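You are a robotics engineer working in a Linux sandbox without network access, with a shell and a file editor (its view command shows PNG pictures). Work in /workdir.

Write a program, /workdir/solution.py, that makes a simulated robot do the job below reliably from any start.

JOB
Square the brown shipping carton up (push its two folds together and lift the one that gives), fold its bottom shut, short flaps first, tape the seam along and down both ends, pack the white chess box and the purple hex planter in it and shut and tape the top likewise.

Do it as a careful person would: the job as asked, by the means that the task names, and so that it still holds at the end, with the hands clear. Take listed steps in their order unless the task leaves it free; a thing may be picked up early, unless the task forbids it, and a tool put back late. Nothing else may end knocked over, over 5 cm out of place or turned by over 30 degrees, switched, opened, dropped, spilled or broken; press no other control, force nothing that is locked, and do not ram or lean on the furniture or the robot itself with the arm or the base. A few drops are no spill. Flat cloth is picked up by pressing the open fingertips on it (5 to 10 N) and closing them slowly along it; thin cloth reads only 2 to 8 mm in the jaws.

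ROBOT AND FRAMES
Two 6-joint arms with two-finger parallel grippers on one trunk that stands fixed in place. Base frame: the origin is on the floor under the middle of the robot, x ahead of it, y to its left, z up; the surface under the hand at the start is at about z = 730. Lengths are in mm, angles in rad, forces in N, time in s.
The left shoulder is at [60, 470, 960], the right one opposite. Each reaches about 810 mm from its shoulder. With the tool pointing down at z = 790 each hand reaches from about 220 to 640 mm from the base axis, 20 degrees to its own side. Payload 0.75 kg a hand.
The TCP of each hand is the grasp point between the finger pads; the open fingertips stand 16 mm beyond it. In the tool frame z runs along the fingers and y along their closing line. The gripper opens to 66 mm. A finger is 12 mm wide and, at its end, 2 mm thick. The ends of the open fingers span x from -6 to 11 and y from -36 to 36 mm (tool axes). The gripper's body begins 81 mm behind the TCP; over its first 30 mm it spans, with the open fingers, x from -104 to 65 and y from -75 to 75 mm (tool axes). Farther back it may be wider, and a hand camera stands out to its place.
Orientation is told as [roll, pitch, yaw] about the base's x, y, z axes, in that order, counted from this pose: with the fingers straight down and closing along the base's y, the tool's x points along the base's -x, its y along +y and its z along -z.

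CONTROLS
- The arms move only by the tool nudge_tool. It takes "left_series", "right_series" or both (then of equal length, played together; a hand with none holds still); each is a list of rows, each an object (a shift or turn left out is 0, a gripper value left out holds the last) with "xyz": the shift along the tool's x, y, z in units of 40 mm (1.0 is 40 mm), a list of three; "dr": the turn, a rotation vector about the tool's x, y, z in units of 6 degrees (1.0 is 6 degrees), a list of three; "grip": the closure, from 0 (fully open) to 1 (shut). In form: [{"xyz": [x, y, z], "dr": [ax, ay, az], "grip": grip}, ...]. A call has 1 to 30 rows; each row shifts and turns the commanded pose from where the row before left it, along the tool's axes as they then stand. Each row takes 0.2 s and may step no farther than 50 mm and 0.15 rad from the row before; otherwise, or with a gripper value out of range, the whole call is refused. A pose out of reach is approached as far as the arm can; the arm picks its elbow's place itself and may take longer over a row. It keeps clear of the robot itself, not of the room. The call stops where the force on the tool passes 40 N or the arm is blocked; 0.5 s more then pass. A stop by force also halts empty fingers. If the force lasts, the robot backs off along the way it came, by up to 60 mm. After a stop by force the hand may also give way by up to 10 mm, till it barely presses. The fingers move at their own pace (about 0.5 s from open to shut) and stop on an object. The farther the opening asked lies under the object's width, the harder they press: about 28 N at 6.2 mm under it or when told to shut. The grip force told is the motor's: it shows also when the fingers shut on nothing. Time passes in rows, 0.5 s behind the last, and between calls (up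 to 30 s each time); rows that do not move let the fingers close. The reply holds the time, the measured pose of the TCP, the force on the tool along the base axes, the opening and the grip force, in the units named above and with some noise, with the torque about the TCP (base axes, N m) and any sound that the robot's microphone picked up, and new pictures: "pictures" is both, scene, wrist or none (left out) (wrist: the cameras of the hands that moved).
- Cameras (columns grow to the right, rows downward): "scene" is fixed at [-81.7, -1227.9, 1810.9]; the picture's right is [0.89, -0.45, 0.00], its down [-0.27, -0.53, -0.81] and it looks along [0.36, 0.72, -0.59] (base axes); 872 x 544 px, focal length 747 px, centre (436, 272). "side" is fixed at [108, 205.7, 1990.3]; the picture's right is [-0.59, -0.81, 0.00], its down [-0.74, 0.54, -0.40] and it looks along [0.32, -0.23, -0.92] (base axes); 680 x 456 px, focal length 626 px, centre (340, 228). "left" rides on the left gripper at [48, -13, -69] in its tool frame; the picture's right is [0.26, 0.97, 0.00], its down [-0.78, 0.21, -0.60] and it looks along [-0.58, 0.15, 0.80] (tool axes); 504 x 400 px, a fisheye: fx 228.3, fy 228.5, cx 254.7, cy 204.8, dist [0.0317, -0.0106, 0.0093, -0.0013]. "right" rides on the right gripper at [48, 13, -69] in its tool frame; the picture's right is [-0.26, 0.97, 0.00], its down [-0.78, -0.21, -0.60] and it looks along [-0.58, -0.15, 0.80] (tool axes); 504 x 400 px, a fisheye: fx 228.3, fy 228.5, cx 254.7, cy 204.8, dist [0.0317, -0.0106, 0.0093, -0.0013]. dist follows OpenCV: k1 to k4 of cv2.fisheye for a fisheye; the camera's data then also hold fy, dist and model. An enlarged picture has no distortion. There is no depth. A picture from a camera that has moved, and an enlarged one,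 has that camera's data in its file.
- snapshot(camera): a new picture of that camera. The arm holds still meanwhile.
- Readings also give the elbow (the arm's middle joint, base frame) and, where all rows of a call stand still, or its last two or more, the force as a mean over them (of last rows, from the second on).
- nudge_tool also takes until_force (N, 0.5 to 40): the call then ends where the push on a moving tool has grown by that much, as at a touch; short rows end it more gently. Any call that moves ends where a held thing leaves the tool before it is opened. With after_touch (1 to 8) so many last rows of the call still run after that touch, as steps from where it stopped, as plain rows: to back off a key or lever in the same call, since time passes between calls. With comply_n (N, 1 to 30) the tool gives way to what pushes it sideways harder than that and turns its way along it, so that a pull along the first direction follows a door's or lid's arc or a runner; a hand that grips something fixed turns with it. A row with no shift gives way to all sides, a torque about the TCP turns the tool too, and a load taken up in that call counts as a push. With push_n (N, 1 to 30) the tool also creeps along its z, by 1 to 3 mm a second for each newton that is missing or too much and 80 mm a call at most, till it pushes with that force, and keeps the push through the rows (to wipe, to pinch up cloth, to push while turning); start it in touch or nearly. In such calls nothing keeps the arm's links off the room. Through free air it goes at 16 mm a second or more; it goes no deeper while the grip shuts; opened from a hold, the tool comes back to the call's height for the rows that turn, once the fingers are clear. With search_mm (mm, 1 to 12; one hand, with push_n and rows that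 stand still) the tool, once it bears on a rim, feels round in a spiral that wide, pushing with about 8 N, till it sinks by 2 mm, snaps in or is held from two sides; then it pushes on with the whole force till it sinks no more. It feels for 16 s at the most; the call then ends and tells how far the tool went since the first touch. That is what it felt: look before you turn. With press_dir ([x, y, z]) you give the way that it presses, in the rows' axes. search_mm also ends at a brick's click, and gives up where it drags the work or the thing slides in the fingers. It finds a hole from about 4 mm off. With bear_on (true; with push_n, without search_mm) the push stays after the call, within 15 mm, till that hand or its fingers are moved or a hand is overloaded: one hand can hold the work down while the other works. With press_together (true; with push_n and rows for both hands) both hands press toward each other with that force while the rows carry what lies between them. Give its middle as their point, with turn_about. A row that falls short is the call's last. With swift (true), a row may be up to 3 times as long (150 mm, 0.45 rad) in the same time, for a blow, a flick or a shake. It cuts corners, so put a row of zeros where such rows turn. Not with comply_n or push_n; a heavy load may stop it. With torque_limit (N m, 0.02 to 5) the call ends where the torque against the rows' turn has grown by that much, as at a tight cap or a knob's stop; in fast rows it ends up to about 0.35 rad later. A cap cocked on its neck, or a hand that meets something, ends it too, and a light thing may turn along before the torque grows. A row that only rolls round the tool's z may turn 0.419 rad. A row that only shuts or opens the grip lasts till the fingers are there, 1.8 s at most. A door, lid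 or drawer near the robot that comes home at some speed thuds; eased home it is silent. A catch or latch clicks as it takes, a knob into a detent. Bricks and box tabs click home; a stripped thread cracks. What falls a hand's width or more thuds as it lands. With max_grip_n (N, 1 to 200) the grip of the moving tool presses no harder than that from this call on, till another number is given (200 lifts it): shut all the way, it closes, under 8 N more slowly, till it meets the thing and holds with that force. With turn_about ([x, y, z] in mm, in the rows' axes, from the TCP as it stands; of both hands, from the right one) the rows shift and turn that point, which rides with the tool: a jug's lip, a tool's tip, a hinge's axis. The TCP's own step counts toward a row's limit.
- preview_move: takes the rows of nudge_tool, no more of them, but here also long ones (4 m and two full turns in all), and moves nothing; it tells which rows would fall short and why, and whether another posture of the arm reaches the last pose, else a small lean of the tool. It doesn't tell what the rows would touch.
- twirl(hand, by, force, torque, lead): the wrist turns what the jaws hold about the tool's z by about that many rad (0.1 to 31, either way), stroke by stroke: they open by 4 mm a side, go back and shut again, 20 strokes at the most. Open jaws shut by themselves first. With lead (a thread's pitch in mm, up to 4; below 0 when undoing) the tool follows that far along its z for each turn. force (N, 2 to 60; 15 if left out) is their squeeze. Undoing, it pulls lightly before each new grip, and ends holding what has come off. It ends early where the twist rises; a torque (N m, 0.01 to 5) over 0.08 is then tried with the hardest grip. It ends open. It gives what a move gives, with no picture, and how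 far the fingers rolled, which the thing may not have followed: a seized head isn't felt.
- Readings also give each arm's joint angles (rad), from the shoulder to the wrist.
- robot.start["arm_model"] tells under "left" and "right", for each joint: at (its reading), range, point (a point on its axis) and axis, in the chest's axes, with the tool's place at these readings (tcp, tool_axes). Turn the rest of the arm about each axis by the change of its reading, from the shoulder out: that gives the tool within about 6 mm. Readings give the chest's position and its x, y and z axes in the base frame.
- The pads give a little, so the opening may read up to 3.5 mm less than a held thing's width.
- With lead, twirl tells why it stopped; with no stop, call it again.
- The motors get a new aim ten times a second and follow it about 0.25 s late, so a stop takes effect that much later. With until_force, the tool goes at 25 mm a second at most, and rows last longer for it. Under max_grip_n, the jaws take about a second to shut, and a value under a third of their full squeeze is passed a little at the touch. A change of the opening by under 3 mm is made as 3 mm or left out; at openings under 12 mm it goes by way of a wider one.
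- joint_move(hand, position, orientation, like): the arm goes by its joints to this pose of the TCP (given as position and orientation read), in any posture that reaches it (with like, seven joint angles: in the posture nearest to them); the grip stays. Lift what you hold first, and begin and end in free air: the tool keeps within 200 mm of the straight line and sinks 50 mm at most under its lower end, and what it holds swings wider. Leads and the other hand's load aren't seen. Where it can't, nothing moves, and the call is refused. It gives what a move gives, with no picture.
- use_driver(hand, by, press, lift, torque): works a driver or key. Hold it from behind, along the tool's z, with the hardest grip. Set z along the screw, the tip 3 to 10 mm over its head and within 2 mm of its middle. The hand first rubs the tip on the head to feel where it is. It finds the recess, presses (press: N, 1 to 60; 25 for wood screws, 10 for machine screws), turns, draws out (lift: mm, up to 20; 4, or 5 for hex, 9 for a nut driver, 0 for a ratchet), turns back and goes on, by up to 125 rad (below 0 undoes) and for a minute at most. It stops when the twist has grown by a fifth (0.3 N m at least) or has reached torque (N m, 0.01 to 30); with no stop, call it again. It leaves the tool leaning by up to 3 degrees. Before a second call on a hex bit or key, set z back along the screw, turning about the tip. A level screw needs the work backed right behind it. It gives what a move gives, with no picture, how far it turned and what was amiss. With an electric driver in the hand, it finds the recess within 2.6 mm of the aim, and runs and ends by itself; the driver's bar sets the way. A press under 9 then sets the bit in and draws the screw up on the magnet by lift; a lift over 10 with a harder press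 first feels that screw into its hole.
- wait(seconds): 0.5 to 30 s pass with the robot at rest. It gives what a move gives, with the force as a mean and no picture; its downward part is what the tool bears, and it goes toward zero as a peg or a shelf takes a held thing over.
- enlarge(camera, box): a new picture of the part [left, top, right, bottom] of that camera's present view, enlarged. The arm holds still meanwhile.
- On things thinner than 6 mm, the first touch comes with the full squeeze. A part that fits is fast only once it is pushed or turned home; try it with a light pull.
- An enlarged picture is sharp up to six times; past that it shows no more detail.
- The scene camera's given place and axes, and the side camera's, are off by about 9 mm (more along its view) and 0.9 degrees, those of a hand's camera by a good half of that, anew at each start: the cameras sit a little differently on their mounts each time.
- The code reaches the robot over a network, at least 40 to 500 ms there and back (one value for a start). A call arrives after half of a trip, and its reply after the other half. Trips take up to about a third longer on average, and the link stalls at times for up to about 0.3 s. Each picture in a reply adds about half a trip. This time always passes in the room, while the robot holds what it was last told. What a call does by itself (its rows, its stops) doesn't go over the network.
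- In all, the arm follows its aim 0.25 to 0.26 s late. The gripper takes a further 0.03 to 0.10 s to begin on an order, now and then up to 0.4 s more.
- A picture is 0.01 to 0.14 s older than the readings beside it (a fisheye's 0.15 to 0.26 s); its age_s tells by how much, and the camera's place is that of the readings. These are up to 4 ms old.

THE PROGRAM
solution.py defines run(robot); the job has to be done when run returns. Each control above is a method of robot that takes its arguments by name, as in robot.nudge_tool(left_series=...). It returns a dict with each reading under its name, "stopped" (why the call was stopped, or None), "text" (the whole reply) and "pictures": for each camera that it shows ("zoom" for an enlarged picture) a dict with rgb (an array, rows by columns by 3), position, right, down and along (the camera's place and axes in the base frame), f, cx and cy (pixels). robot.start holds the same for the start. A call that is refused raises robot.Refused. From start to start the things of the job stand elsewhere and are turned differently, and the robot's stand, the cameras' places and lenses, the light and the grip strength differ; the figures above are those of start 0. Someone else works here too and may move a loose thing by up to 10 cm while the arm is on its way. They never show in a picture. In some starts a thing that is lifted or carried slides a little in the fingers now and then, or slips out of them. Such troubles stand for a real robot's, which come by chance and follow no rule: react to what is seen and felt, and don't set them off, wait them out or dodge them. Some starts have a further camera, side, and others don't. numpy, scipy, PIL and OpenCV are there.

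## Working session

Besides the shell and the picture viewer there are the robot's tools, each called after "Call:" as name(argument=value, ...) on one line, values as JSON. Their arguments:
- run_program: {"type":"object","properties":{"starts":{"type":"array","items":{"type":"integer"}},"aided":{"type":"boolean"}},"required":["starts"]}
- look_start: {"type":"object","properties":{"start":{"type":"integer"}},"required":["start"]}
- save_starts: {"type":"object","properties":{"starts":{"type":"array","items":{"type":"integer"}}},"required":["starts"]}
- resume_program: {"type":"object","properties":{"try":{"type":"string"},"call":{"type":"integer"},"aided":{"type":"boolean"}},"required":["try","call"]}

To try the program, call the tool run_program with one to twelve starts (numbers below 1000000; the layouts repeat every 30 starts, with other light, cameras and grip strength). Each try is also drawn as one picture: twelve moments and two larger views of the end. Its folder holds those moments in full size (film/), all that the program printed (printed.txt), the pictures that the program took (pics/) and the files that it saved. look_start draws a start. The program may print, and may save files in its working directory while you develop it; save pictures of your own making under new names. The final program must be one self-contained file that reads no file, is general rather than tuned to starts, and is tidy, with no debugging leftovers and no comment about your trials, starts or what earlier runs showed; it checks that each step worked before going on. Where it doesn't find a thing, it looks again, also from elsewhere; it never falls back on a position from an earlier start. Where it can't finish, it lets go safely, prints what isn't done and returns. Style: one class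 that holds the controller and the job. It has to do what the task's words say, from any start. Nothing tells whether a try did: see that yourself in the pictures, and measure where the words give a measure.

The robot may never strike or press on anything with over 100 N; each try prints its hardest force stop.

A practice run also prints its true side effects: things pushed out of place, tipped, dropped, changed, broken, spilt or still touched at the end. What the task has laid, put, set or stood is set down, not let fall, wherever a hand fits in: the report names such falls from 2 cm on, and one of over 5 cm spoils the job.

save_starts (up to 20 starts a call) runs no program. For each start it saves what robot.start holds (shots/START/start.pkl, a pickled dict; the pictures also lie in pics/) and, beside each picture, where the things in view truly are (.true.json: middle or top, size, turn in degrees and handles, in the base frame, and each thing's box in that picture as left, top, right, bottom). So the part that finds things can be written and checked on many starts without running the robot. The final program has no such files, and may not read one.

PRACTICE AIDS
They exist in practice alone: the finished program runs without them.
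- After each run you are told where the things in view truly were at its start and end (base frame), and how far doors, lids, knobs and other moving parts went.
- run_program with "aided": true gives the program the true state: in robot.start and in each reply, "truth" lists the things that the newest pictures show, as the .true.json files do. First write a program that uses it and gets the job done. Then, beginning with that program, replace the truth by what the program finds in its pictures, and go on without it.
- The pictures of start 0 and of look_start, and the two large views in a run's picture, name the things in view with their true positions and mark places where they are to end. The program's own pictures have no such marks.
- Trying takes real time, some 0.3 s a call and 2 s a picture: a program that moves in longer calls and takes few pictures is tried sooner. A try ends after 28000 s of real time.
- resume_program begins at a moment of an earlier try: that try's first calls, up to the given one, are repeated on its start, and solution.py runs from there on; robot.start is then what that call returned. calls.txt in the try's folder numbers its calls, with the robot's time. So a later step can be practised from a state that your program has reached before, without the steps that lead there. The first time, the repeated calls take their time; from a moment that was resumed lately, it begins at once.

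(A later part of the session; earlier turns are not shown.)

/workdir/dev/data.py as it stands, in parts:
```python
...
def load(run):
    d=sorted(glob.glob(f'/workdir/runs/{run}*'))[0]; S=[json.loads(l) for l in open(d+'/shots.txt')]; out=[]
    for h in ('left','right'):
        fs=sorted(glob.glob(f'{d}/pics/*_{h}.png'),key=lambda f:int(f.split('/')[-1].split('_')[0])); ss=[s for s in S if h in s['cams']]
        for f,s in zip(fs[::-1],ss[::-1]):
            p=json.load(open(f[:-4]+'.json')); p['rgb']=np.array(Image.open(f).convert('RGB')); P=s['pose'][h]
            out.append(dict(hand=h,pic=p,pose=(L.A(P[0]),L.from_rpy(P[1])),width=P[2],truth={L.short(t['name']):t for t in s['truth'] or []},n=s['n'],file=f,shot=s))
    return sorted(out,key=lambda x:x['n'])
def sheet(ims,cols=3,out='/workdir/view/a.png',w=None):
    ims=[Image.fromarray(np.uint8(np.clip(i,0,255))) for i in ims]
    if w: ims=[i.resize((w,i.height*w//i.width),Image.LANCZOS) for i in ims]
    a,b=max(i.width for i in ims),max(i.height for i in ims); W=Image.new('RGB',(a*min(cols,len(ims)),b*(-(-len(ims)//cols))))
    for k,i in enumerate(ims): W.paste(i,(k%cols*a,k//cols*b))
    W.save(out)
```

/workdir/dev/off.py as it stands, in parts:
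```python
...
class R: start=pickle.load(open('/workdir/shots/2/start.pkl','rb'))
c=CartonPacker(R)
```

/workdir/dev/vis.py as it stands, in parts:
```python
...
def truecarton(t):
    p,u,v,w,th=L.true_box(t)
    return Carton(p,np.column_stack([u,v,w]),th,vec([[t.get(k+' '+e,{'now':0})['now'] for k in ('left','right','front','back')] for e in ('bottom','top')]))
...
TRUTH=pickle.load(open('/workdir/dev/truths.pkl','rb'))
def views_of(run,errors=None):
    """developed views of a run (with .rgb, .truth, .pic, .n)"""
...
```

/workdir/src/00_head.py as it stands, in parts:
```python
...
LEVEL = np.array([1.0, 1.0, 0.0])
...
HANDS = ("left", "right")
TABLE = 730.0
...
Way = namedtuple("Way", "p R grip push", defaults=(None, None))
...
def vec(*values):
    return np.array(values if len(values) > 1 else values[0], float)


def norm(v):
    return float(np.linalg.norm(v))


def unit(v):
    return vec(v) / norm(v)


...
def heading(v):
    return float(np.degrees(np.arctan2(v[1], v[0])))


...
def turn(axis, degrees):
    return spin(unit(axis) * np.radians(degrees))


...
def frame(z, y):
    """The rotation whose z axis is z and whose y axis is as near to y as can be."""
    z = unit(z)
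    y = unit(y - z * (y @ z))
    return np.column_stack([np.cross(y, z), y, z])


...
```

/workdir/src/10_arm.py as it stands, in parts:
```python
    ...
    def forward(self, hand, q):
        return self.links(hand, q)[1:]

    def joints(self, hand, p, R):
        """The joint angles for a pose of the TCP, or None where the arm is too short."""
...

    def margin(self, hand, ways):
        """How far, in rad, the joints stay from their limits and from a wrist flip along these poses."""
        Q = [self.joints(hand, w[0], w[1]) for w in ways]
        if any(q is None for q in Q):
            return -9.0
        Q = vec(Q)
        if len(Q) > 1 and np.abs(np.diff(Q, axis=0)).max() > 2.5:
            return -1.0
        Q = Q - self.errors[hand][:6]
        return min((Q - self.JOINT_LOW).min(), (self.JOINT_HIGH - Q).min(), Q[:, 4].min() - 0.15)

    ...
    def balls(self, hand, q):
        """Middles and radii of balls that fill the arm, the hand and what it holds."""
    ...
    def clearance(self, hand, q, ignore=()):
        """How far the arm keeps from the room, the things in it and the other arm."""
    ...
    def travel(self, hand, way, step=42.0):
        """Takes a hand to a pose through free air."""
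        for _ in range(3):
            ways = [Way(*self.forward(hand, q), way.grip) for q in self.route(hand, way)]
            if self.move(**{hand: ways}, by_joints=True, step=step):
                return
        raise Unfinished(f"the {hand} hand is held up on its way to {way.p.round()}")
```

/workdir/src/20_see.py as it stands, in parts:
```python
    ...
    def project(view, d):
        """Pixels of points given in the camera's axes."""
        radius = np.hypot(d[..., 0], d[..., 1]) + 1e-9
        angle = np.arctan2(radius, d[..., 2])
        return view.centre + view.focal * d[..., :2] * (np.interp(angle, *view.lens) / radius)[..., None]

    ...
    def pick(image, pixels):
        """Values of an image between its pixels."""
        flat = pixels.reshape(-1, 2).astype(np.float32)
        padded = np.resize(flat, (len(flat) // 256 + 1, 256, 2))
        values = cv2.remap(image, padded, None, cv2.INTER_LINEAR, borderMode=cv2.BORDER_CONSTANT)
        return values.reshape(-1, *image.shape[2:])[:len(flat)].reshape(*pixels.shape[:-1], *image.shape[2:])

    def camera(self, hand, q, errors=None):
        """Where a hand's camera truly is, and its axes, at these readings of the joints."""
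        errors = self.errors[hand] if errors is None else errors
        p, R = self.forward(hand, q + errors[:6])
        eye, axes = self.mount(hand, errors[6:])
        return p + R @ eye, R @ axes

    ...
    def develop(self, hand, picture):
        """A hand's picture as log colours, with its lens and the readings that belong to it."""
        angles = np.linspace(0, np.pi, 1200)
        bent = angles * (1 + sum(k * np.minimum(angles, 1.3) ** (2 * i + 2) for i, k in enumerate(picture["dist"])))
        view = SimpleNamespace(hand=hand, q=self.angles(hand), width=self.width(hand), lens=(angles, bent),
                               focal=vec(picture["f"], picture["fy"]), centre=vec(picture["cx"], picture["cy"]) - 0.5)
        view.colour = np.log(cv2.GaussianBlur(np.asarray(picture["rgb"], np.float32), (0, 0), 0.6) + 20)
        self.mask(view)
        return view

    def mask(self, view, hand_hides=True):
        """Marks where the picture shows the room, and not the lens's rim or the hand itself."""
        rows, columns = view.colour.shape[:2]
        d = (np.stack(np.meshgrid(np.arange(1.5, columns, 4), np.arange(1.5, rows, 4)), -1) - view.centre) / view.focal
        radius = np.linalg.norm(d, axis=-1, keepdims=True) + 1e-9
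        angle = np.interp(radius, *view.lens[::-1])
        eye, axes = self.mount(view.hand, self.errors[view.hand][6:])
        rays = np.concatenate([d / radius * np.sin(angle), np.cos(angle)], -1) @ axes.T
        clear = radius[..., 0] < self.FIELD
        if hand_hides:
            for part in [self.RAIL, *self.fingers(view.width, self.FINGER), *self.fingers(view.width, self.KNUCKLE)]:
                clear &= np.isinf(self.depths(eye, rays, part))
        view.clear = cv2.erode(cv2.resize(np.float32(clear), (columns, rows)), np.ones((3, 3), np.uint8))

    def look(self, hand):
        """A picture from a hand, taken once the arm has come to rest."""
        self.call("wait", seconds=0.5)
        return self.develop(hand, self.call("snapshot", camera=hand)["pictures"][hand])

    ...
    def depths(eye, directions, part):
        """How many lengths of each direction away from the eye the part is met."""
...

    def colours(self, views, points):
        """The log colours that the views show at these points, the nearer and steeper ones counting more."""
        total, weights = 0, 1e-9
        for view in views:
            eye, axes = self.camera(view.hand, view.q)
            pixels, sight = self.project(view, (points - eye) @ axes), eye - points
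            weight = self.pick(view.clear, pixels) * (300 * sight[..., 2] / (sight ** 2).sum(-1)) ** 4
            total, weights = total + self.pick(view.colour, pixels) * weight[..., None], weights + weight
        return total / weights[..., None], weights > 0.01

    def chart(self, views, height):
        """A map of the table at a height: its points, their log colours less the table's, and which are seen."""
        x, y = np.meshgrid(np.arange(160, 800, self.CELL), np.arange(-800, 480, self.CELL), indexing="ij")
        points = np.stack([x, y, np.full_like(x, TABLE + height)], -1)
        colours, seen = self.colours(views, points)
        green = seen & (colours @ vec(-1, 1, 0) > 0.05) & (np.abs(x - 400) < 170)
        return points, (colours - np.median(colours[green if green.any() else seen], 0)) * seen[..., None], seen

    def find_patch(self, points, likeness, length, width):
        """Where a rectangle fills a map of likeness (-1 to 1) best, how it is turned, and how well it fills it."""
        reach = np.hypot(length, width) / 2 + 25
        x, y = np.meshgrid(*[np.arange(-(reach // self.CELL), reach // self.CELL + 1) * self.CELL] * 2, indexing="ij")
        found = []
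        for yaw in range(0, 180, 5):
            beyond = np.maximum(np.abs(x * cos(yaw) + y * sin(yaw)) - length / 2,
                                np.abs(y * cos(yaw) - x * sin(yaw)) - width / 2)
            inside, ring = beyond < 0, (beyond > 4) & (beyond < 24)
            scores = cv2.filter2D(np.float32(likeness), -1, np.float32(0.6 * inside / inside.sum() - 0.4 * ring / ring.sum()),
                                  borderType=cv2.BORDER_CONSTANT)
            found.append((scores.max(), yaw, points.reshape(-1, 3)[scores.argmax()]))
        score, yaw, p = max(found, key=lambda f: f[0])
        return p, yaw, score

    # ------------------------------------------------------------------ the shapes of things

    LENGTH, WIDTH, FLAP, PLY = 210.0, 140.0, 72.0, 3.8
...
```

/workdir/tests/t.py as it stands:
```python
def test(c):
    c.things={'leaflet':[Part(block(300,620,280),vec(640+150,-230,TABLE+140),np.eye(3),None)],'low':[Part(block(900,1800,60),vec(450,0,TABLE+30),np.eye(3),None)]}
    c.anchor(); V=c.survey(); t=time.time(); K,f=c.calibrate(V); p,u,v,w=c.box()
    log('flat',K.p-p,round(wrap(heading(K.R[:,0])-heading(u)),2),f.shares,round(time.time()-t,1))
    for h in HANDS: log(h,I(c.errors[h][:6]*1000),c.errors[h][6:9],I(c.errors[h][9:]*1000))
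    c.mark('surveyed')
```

```bash
cd /workdir; cat dev/off.py dev/data.py dev/fake.py tools/build tools/lgs tools/lg tools/mont.py src/99_tail.py; grep -n "def true_box" -A22 dev/lib.py; grep -n "def short" -A8 dev/lib.py; grep -n "def angles" -A6 dev/lib.py; grep -n "def log" -A4 dev/lib.py; ls runs | tail -8; nproc
```

```text
"""offline import of the built solution"""
import runpy,pickle,numpy as np,types
G=runpy.run_path('/workdir/solution.py'); globals().update({k:v for k,v in G.items() if k[:2]!='__'})
class R: start=pickle.load(open('/workdir/shots/2/start.pkl','rb'))
c=CartonPacker(R)
import json,glob,pickle,numpy as np
from PIL import Image
import lib as L
def load(run):
    d=sorted(glob.glob(f'/workdir/runs/{run}*'))[0]; S=[json.loads(l) for l in open(d+'/shots.txt')]; out=[]
    for h in ('left','right'):
        fs=sorted(glob.glob(f'{d}/pics/*_{h}.png'),key=lambda f:int(f.split('/')[-1].split('_')[0])); ss=[s for s in S if h in s['cams']]
        for f,s in zip(fs[::-1],ss[::-1]):
            p=json.load(open(f[:-4]+'.json')); p['rgb']=np.array(Image.open(f).convert('RGB')); P=s['pose'][h]
            out.append(dict(hand=h,pic=p,pose=(L.A(P[0]),L.from_rpy(P[1])),width=P[2],truth={L.short(t['name']):t for t in s['truth'] or []},n=s['n'],file=f,shot=s))
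    return sorted(out,key=lambda x:x['n'])
def sheet(ims,cols=3,out='/workdir/view/a.png',w=None):
    ims=[Image.fromarray(np.uint8(np.clip(i,0,255))) for i in ims]
    if w: ims=[i.resize((w,i.height*w//i.width),Image.LANCZOS) for i in ims]
    a,b=max(i.width for i in ims),max(i.height for i in ims); W=Image.new('RGB',(a*min(cols,len(ims)),b*(-(-len(ims)//cols))))
    for k,i in enumerate(ims): W.paste(i,(k%cols*a,k//cols*b))
    W.save(out)
from lib import *
class Fake:
    """kinematics-only stand-in, to check reach before a run"""
    class Refused(Exception): pass
    def __init__(s,poses,truth=None):
        s.P={h:(A(p),R) for h,(p,R) in poses.items()}; s.t=0; s.start=s.reply(); s.start['pictures']={}
    def reply(s):
        r={'clock':s.t,'stopped':None,'text':'','pictures':{}}
        for h,(p,R) in s.P.items():
            r.update({h+'_position':p,h+'_orientation':to_rpy(R),h+'_force':[0,0,0],h+'_torque':[0,0,0],h+'_width':0,h+'_grip_force':0,h+'_joint angles':np.insert(ik(h,p,R),2,0)})
        return r
    def nudge_tool(s,left_series=None,right_series=None,**k):
        for h,L in (('left',left_series),('right',right_series)):
            for row in L or []:
                p,R=s.P[h]; s.P[h]=(p+R@A(row['xyz'])*40,R@Rot.from_rotvec(A(row['dr'])*6*D).as_matrix())
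        s.t+=.5+.2*len(left_series or right_series); return s.reply()
    def wait(s,**k): return s.reply()
#!/bin/bash
# build [test.py]: the final program, or with the development hook and a test
cd /workdir
if [ -n "$1" ]; then cat $(ls src/*.py | grep -v 99_) dev/hook.py "$1" > solution.py; else cat src/*.py > solution.py; fi
python3 -c "import ast;ast.parse(open('solution.py').read())" && wc -l solution.py
#!/bin/bash
# logs of all starts of a run (default: the last)
cd /workdir; r=${1:-$(ls runs | tail -1 | cut -d_ -f1)}
for d in $(ls -d runs/${r}_* | sort -V); do tools/lg $(basename $d)/ 2>&1; done
#!/usr/bin/env python3
"""log of a run, with the numbers of calls.txt"""
import sys,glob,re
d=sorted(glob.glob('/workdir/runs/'+(sys.argv[1] if len(sys.argv)>1 else '')+'*' if not sys.argv[-1].endswith('/') else '/workdir/runs/'+sys.argv[1][:-1]))[-1]
T=[(float(l.split()[1]),l.split()[0]) for l in open(d+'/calls.txt') if l[:1].isdigit()]
print('#',d.split('/')[-1])
for l in open(d+'/log.txt'):
    m=re.match(r'\[\d+ t=([\d.]+)\]',l)
    if m and T: l='['+min(T,key=lambda x:abs(x[0]-float(m.group(1))))[1]+' '+m.group(1)+']'+l[m.end():]
    print(l.rstrip())
#!/usr/bin/env python3
"""mont.py RUN [pattern ...] [-c cols] [-w cellwidth]: montage of a run's pictures -> view/a.png"""
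import sys, glob, os, re
from PIL import Image, ImageDraw
a=sys.argv[1:]; cols=3; w=480; out='view/a.png'; pats=[]; lo=-1; hi=1e9
while a:
    x=a.pop(0)
    if x=='-c': cols=int(a.pop(0))
    elif x=='-w': w=int(a.pop(0))
    elif x=='-o': out=a.pop(0)
    elif x=='-r': lo=int(a.pop(0)); hi=int(a.pop(0))
    else: pats.append(x)
run=pats.pop(0)
d=sorted(glob.glob('/workdir/runs/*'))[-1] if run=='L' else sorted(glob.glob(f'/workdir/runs/{run}*'))[0]
fs=[]
for p in pats or ['']:
    fs+=sorted(glob.glob(f'{d}/{p}') if '/' in p else glob.glob(f'{d}/pics/*{p}*.png'))
def num(f):
    m=re.match(r'\d+',os.path.basename(f)); return int(m.group()) if m else 0
fs=[f for f in fs if lo<=num(f)<=hi]
ims=[Image.open(f).convert('RGB') for f in fs]
ims=[i.resize((w,int(i.height*w/i.width)),Image.LANCZOS) for i in ims]
h=max(i.height for i in ims); rows=(len(ims)+cols-1)//cols
W=Image.new('RGB',(w*min(cols,len(ims)),h*rows))
for j,(f,i) in enumerate(zip(fs,ims)):
    ImageDraw.Draw(i).text((3,2),os.path.basename(f)[:-4],fill=(255,255,0))
    W.paste(i,((j%cols)*w,(j//cols)*h))
W.save('/workdir/'+out); print(d,len(fs),W.size)

def run(robot):
    CartonPacker(robot).run()
46:def true_box(t):
47-    th=2.
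48-    for k in ('left wall','right wall'):
49-        if k in t: th=t[k]['now']
50-    if 'back wall' in t: th=180-t['back wall']['now']
51-    a=th*D; d=A(np.cos(a),0,np.sin(a)); n=A(-np.sin(a),0,np.cos(a))
52-    W={'front':(A(105,0,0),-Z,50.5),'left':(70*d,n,46.6),'right':(210*X+70*d,-n,46.6),'back':(140*d+105*X,Z,50.5)}
53-    P=[];Q=[]
54-    for k,(cc,o,hh) in W.items():
55-        nm='brown shipping carton' if k=='front' else k+' wall'
56-        if nm in t: P.append(cc+1.9*o); Q.append(t[nm]['centre'])
57-        for e,sg in (('bottom',-1),('top',1)):
58-            f=t.get(k+' '+e)
59-            if f:
60-                ph=f['now']*D; pv=cc+1.9*o+sg*hh*Y
61-                P.append(pv); Q.append(f['pivot']); P.append(pv+35.3*(sg*np.cos(ph)*Y-np.sin(ph)*o)); Q.append(f['centre'])
62-    if len(P)<3: return A(0,0,0),X,Y,Z,th
63-    P=A(P);Q=A(Q); R=Rot.align_vectors(Q-Q.mean(0),P-P.mean(0))[0].as_matrix()
64-    return Q.mean(0)+R@(105*X+70*d-P.mean(0)),R[:,0],R[:,1],R[:,2],th
65-def geo(c):
66-    cc,u,v,w=c.box(); th=c.theta(); C=cc+105*u-70*(np.cos(th*D)*u+np.sin(th*D)*w); C[2]=730
67-    v=unit(v*A(1,1,0)); return C,np.cross(v,Z),v,th
68-class Ctl:
40:def short(n): return n.replace('brown shipping carton ','').replace(' flap','')
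41-Z=A(0,0,1); X=A(1,0,0); Y=A(0,1,0)
42-def I(v): return '('+','.join(str(int(round(x))) for x in v)+')'
43-def log(*a):
44-    with open('log.txt','a') as f: print(*a,file=f)
45-def tip(p,R,g=None): return (p-R[:,2]*16,R,g)
46-def true_box(t):
47-    th=2.
48-    for k in ('left wall','right wall'):
105:    def angles(s):
106-        g=lambda k:f"{s.truth[k]['now']:.0f}" if k in s.fresh else '?'
107-        return f'w{s.theta():.0f}'+' B['+' '.join(g(k+' bottom') for k in ('left','right','front','back'))+'] T['+' '.join(g(k+' top') for k in ('left','right','front','back'))+']'
108-    def box(s):
109-        """true centre and axes (u: left->right, v: bottom->top, w: front->back)"""
110-        return true_box(s.fresh)[:4]
111-    def theta(s): return true_box(s.fresh)[4]
43:def log(*a):
44-    with open('log.txt','a') as f: print(*a,file=f)
45-def tip(p,R,g=None): return (p-R[:,2]*16,R,g)
46-def true_box(t):
47-    th=2.
064_start6
065_start2
066_start0
066_start14
066_start19
066_start2
066_start22
066_start23
2
```

View /workdir/start0/pics/000_scene.png

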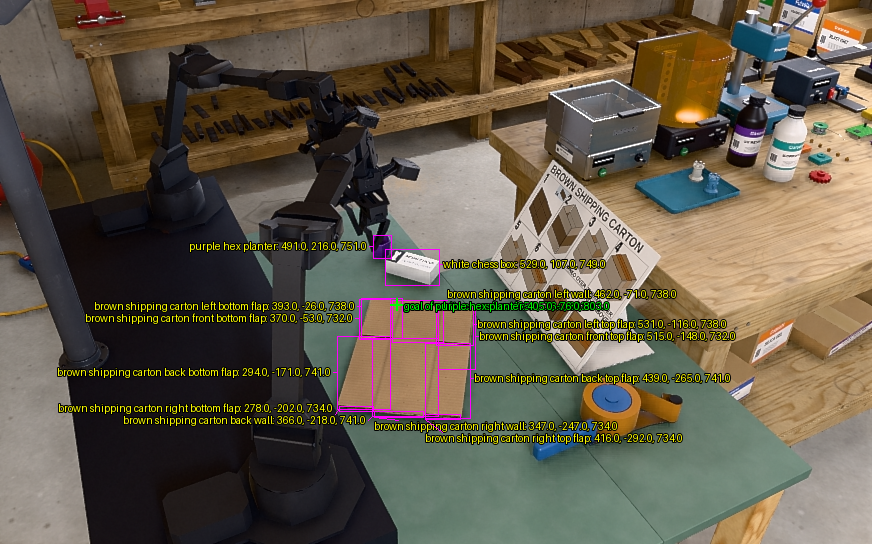

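```bash
cd /workdir; tools/build tests/t.py; cat > /tmp/a.py <<'E'
exec(open('dev/vis.py').read())
import json
print(json.dumps([t for t in json.load(open('shots/0/pics/000_scene.true.json')) if 'carton' not in t['name']])[:1500] if isinstance(json.load(open('shots/0/pics/000_scene.true.json')),list) else 'dict')
ims=[]
for run in ('066_start0','066_start14'):
    V=views_of(run)
    for nm in ('purple hex planter','white chess box','blue tape gun'):
        S=[]
        for v in V:
            if nm in v.truth:
                eye,ax=c.camera(v.hand,v.q); d=vec(v.truth[nm]['centre'])-eye; px=c.project(v,d@ax)
                if c.pick(v.clear,px[None])[0]>.9: S.append((norm(d),px,v))
        S.sort(key=lambda s:s[0])
        for d,px,v in S[:2]:
            r=int((190 if 'gun' in nm else 90)*228/d); ims.append(cv2.resize(cv2.getRectSubPix(v.rgb,(2*r,2*r),tuple(map(float,px))),(300,300),interpolation=cv2.INTER_CUBIC))
sheet(ims,4)
E
python3 /tmp/a.py
```

```text
751 solution.py
dict
```

View /workdir/view/a.png

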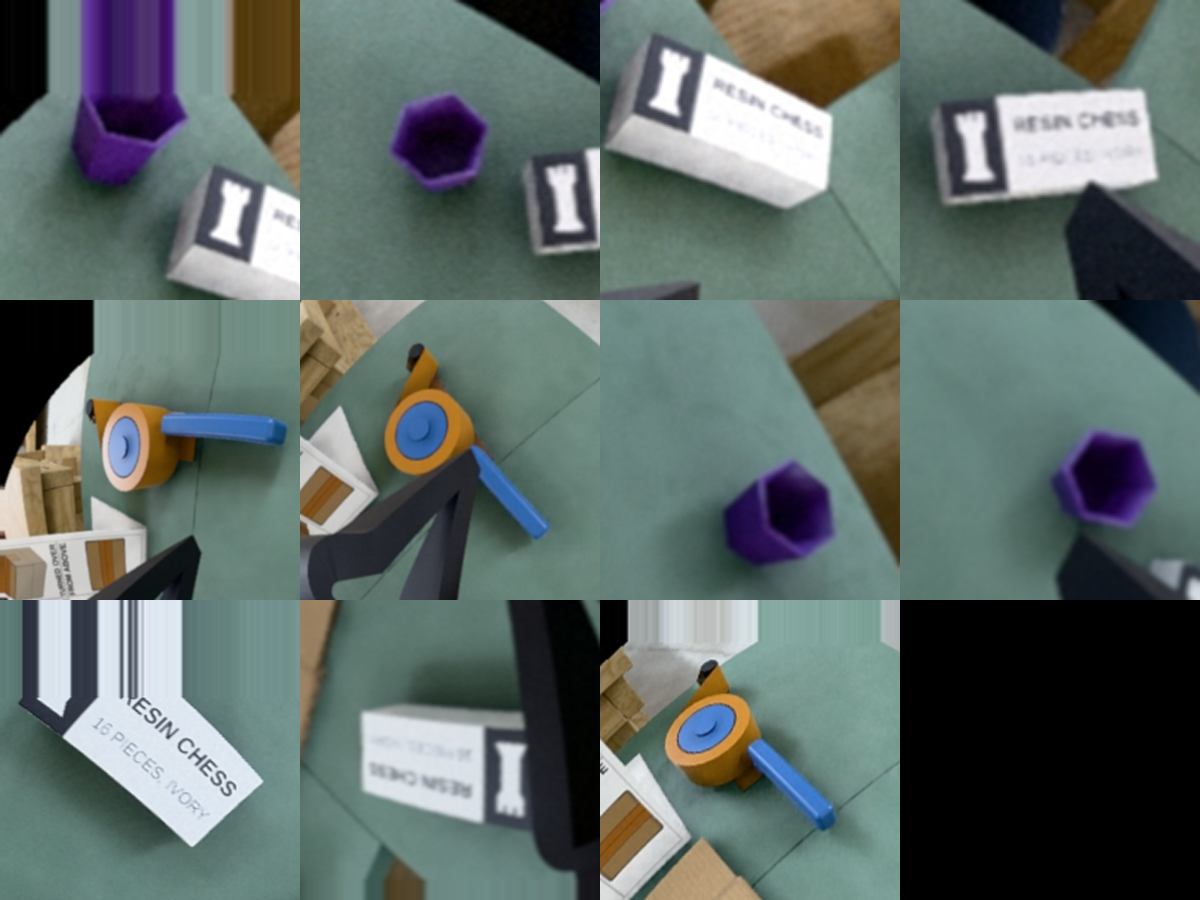

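```bash
cd /workdir; cat > /tmp/a.py <<'E'
exec(open('dev/vis.py').read())
t=TRUTH[0]
for k in ('purple hex planter','white chess box','blue tape gun'): print({a:b for a,b in t[k].items() if a not in('name','box')})
print([k for k in t if 'bottom' not in k and 'top' not in k])
im=np.full((5*250,6*260,3),255,np.uint8)
for s in range(30):
    t=TRUTH[s]; K=truecarton(t); o=vec(s%6*260,s//6*250)
    P=lambda p:tuple(np.int32(o+vec(500-p[1],900-p[0])*vec(.22,.3-.08)))
    def rect(p,yaw,l,w,col):
        cv2.polylines(im,[np.int32([P(vec(p)+turn(Z,yaw)@vec(a*l/2,b*w/2,0)) for a,b in ((1,1),(1,-1),(-1,-1),(-1,1))])],True,col,1,cv2.LINE_AA)
    rect(K.p,heading(K.R[:,0]),350,245,(160,90,0)); rect(vec(410,-165,0),-90,350,245,(200,200,200)); rect(vec(380,170,0),0,160,340,(200,200,200))
    for k,l,w,col in (('white chess box',120,52,(0,0,0)),('purple hex planter',50,50,(160,0,200)),('blue tape gun',307,125,(0,0,255))):
        if k in t: rect(t[k]['centre'],t[k]['yaw'],l,w,col)
    for k in t:
        if 'leaflet' in k: rect(t[k]['centre'],t[k]['yaw'],*t[k]['size'][:2],(0,150,0))
    cv2.line(im,P((190,500)),P((190,-650)),(0,0,0)); cv2.circle(im,P((60,470)),int(590*.22),(255,150,150)); cv2.putText(im,str(s),P((850,480)),0,.5,(255,0,0))
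    print(s,[int(norm((vec(t[k]['centre'])-c.SHOULDER['left'])*LEVEL)) for k in ('white chess box','purple hex planter')],end='; ')
sheet([im],1,w=1400)
E
python3 /tmp/a.py
```

```text
{'centre': [491.0, 216.0, 751.0], 'size': [56.0, 48.0, 42.0], 'yaw': -12.0, 'tilt': 0, 'foot_top_z': [730.0, 772.0]}
{'centre': [529.0, 107.0, 749.0], 'size': [120.0, 52.0, 38.0], 'yaw': -51.0, 'tilt': 0, 'foot_top_z': [730.0, 768.0]}Traceback (most recent call last):
  File "/tmp/a.py", line 3, in <module>
    for k in ('purple hex planter','white chess box','blue tape gun'): print({a:b for a,b in t[k].items() if a not in('name','box')})
                                                                                             ~^^^
KeyError: 'blue tape gun'
```

View /workdir/view/a.png

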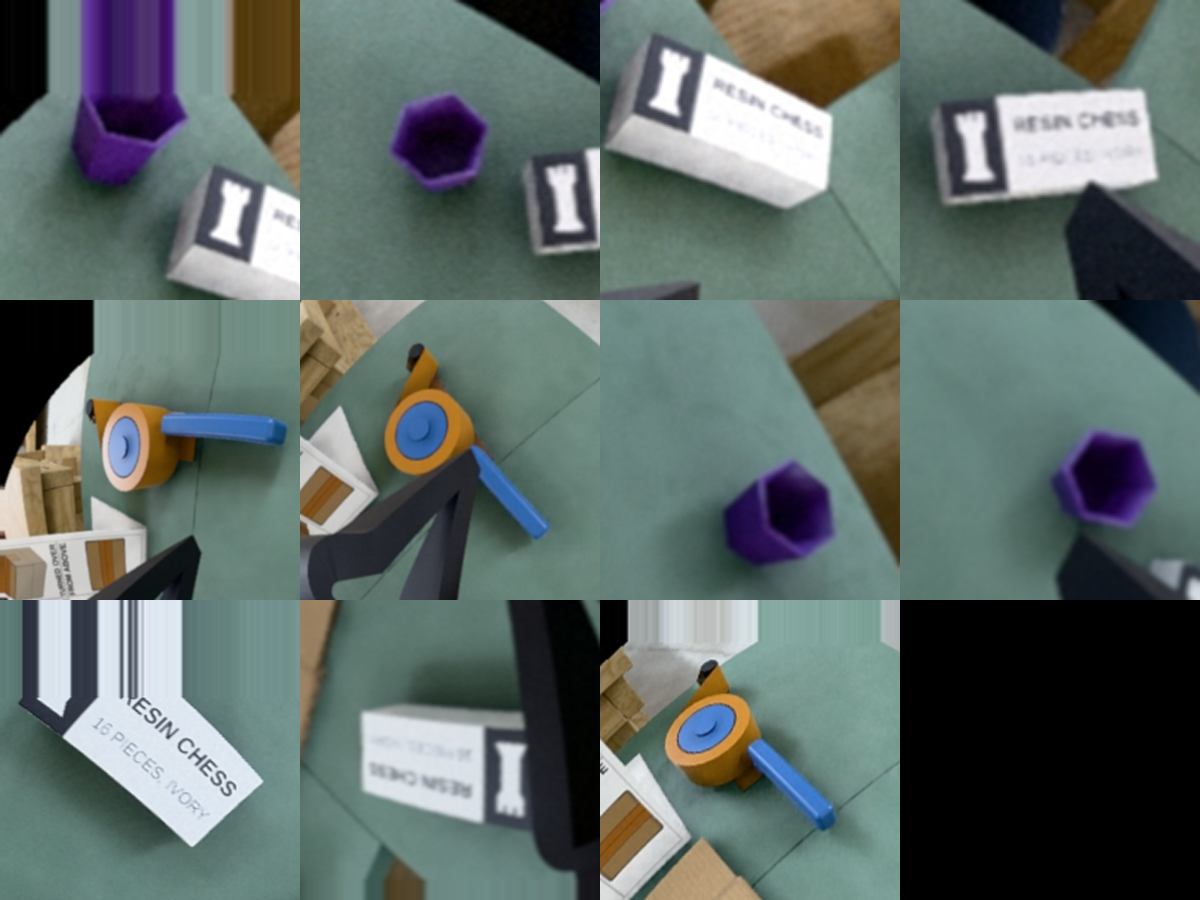

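```bash
cd /workdir; sed -i "s/^for k in ('purple hex planter','white chess box','blue tape gun'): print.*//" /tmp/a.py; python3 /tmp/a.py && echo ok
```

```text
['white chess box', 'inside', 'purple hex planter', 'back wall', 'left wall', 'right wall']
0 [593, 500]; 1 [573, 630]; 2 [604, 482]; 3 [679, 611]; 4 [508, 525]; 5 [645, 644]; 6 [606, 432]; 7 [644, 536]; 8 [563, 730]; 9 [647, 520]; 10 [625, 556]; 11 [696, 548]; 12 [656, 499]; 13 [601, 424]; 14 [685, 604]; 15 [393, 561]; 16 [648, 555]; 17 [635, 472]; 18 [604, 495]; 19 [594, 468]; 20 [542, 406]; 21 [431, 645]; 22 [536, 392]; 23 [601, 438]; 24 [547, 483]; 25 [543, 580]; 26 [655, 559]; 27 [636, 495]; 28 [488, 523]; 29 [516, 395]; ok
```

View /workdir/view/a.png

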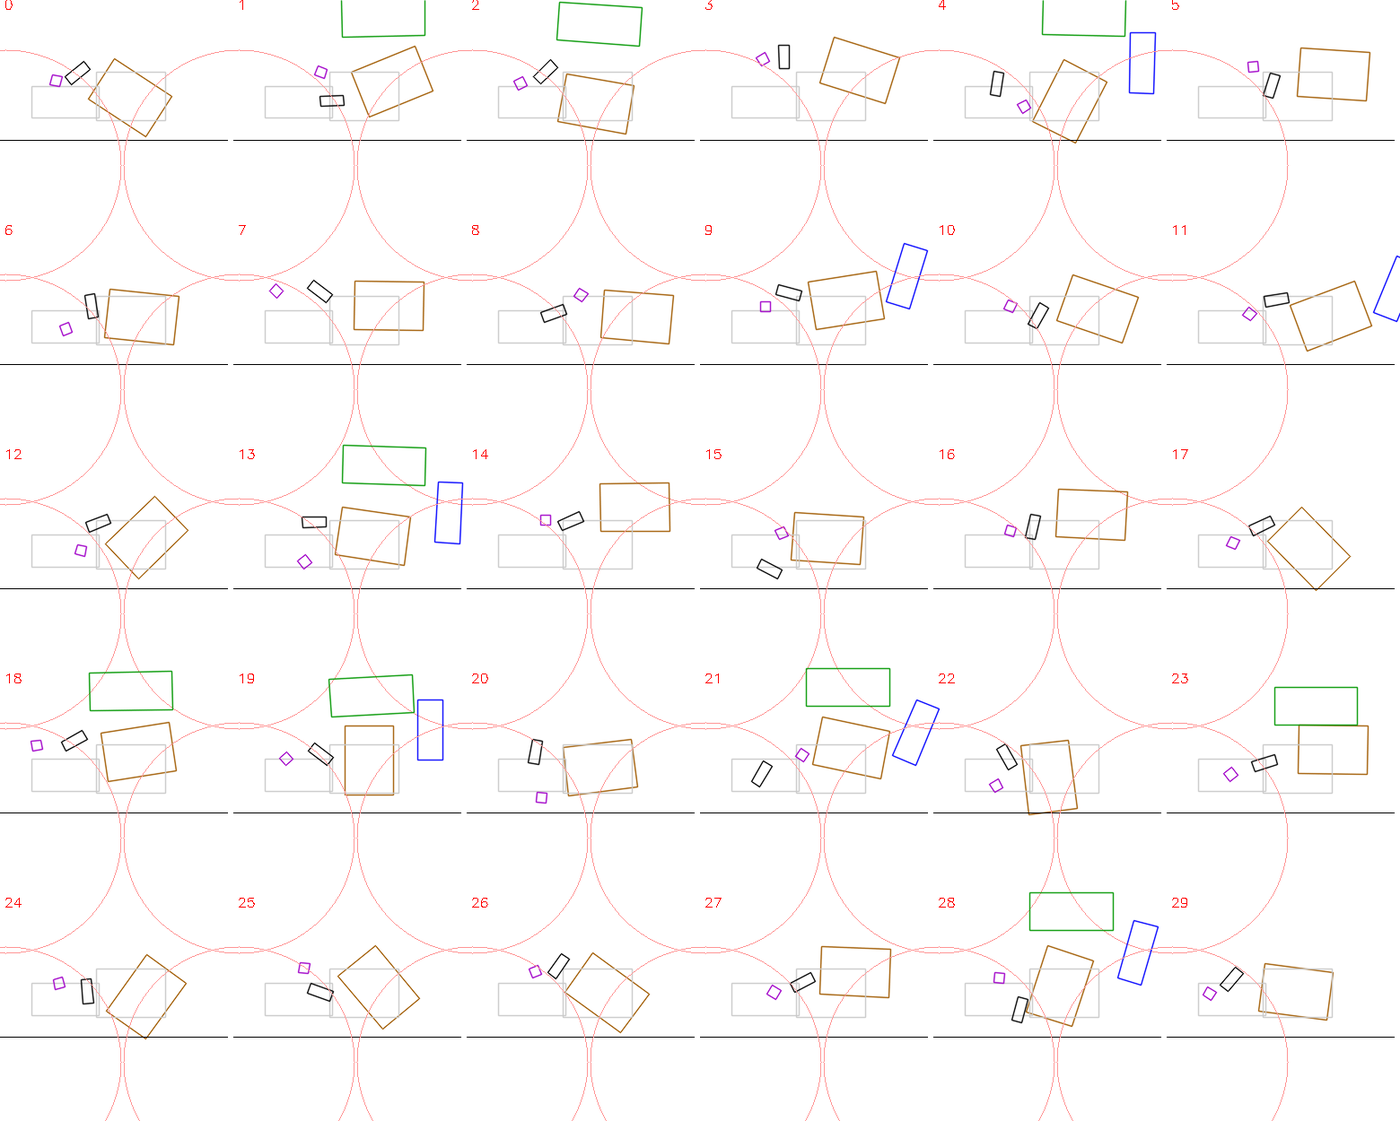

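```bash
cd /workdir; python3 - <<'E'
import re
s=open('src/20_see.py').read()
s=s.replace('''        view.colour = np.log(cv2.GaussianBlur(np.asarray(picture["rgb"], np.float32), (0, 0), 0.6) + 20)
        self.mask(view)''','''        view.colour = np.log(cv2.GaussianBlur(np.asarray(picture["rgb"], np.float32), (0, 0), 0.6) + 20)
        own, other = (self.balls(h, self.true_angles(h), with_load=False) for h in (hand, HANDS[hand == "left"]))
        view.arms = [np.concatenate([a[-4:], b]) for a, b in zip(own, other)]
        self.mask(view)''')
s=s.replace('''                clear &= np.isinf(self.depths(eye, rays, part))
        view.clear = cv2.erode(cv2.resize(np.float32(clear), (columns, rows)), np.ones((3, 3), np.uint8))''','''                clear &= np.isinf(self.depths(eye, rays, part))
            place, turned = self.camera(view.hand, view.q)
            sights = (view.arms[0] - place) @ turned @ axes.T
            clear &= (rays @ sights.T < np.sqrt(np.abs((sights ** 2).sum(1) - view.arms[1] ** 2))).all(-1)
        view.clear = cv2.erode(cv2.resize(np.float32(clear), (columns, rows)), np.ones((3, 3), np.uint8), borderValue=0)''')
s=s.replace("and not the lens's rim or the hand itself","and not the lens's rim or the robot")
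a=s.index('    def colours(self'); b=s.index('    def find_patch')
s=s[:a]+'''    def colours(self, views, points):
        """The log colours, less the table's, that the views show at these points; near and steep ones count most."""
        total, weights = 0, 1e-9
        for view in views:
            eye, axes = self.camera(view.hand, view.q)
            pixels, sight = self.project(view, (points - eye) @ axes), eye - points
            weight = (self.pick(view.clear, pixels) > 0.99) * (300 * sight[..., 2] / (sight ** 2).sum(-1)) ** 4
            total = total + (self.pick(view.colour, pixels) - self.tone[view.hand]) * weight[..., None]
            weights = weights + weight
        return total / weights[..., None], weights > 0.01

    def grid(self, height):
        x, y = np.meshgrid(np.arange(160, 900, self.CELL), np.arange(-800, 480, self.CELL), indexing="ij")
        return np.stack([x, y, np.full_like(x, TABLE + height)], -1)

    def learn_tone(self, hand, views):
        """Notes the colour in which a hand's camera shows the table."""
        colours, seen = self.colours(views, self.grid(0)[15:95, 30:270])
        colours = colours[seen] + self.tone[hand]
        greenness = colours @ vec(-1, 1, 0)
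        self.tone[hand] = np.median(colours[greenness >= np.percentile(greenness, 60)], 0)

'''+s[b:]
s=s.replace('''    def look(self, hand):''','''    def peek(self, hand, target, side=Z, distance=270):
        """A picture of a place from about that side of it, taken from a free pose near the hand's present one."""
        eye, axes = self.MOUNT[hand]
        sight, options = frame(axes[:, 2] - 0.3 * axes[:, 1], Y), []
        for _ in range(700):
            back = unit(unit(side) + self.dice.normal(size=3) * self.dice.uniform(0, 0.5))
            R = frame(-back, self.dice.normal(size=3)) @ sight.T
            farther = self.dice.uniform(0, 90)
            q = self.joints(hand, target + back * (distance + farther) - R @ eye, R)
            if q is not None and self.spare(hand, q) > 0.15:
                options.append((900 * norm(back - unit(side)) + 1.5 * farther
                                + norm((q - self.true_angles(hand)) * self.EFFORT), q))
        for _, q in sorted(options, key=lambda option: option[0]):
            if self.clearance(hand, q) > 35:
                self.travel(hand, Way(*self.forward(hand, q)))
                break
        return self.look(hand)

    def look(self, hand):''')
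s=s[:s.index('\n    # ------------------------------------------------------------------ the shapes of things')]
open('src/20_see.py','w').write(s)

s=open('src/10_arm.py').read() if 'def margin' in open('src/10_arm.py').read() else None
print(s is not None)
E
grep -n "class CartonPacker" src/*.py; grep -n "def margin" src/*.py
```

```text
True
src/00_head.py:113:class CartonPacker:
src/10_arm.py:58:    def margin(self, hand, ways):
```

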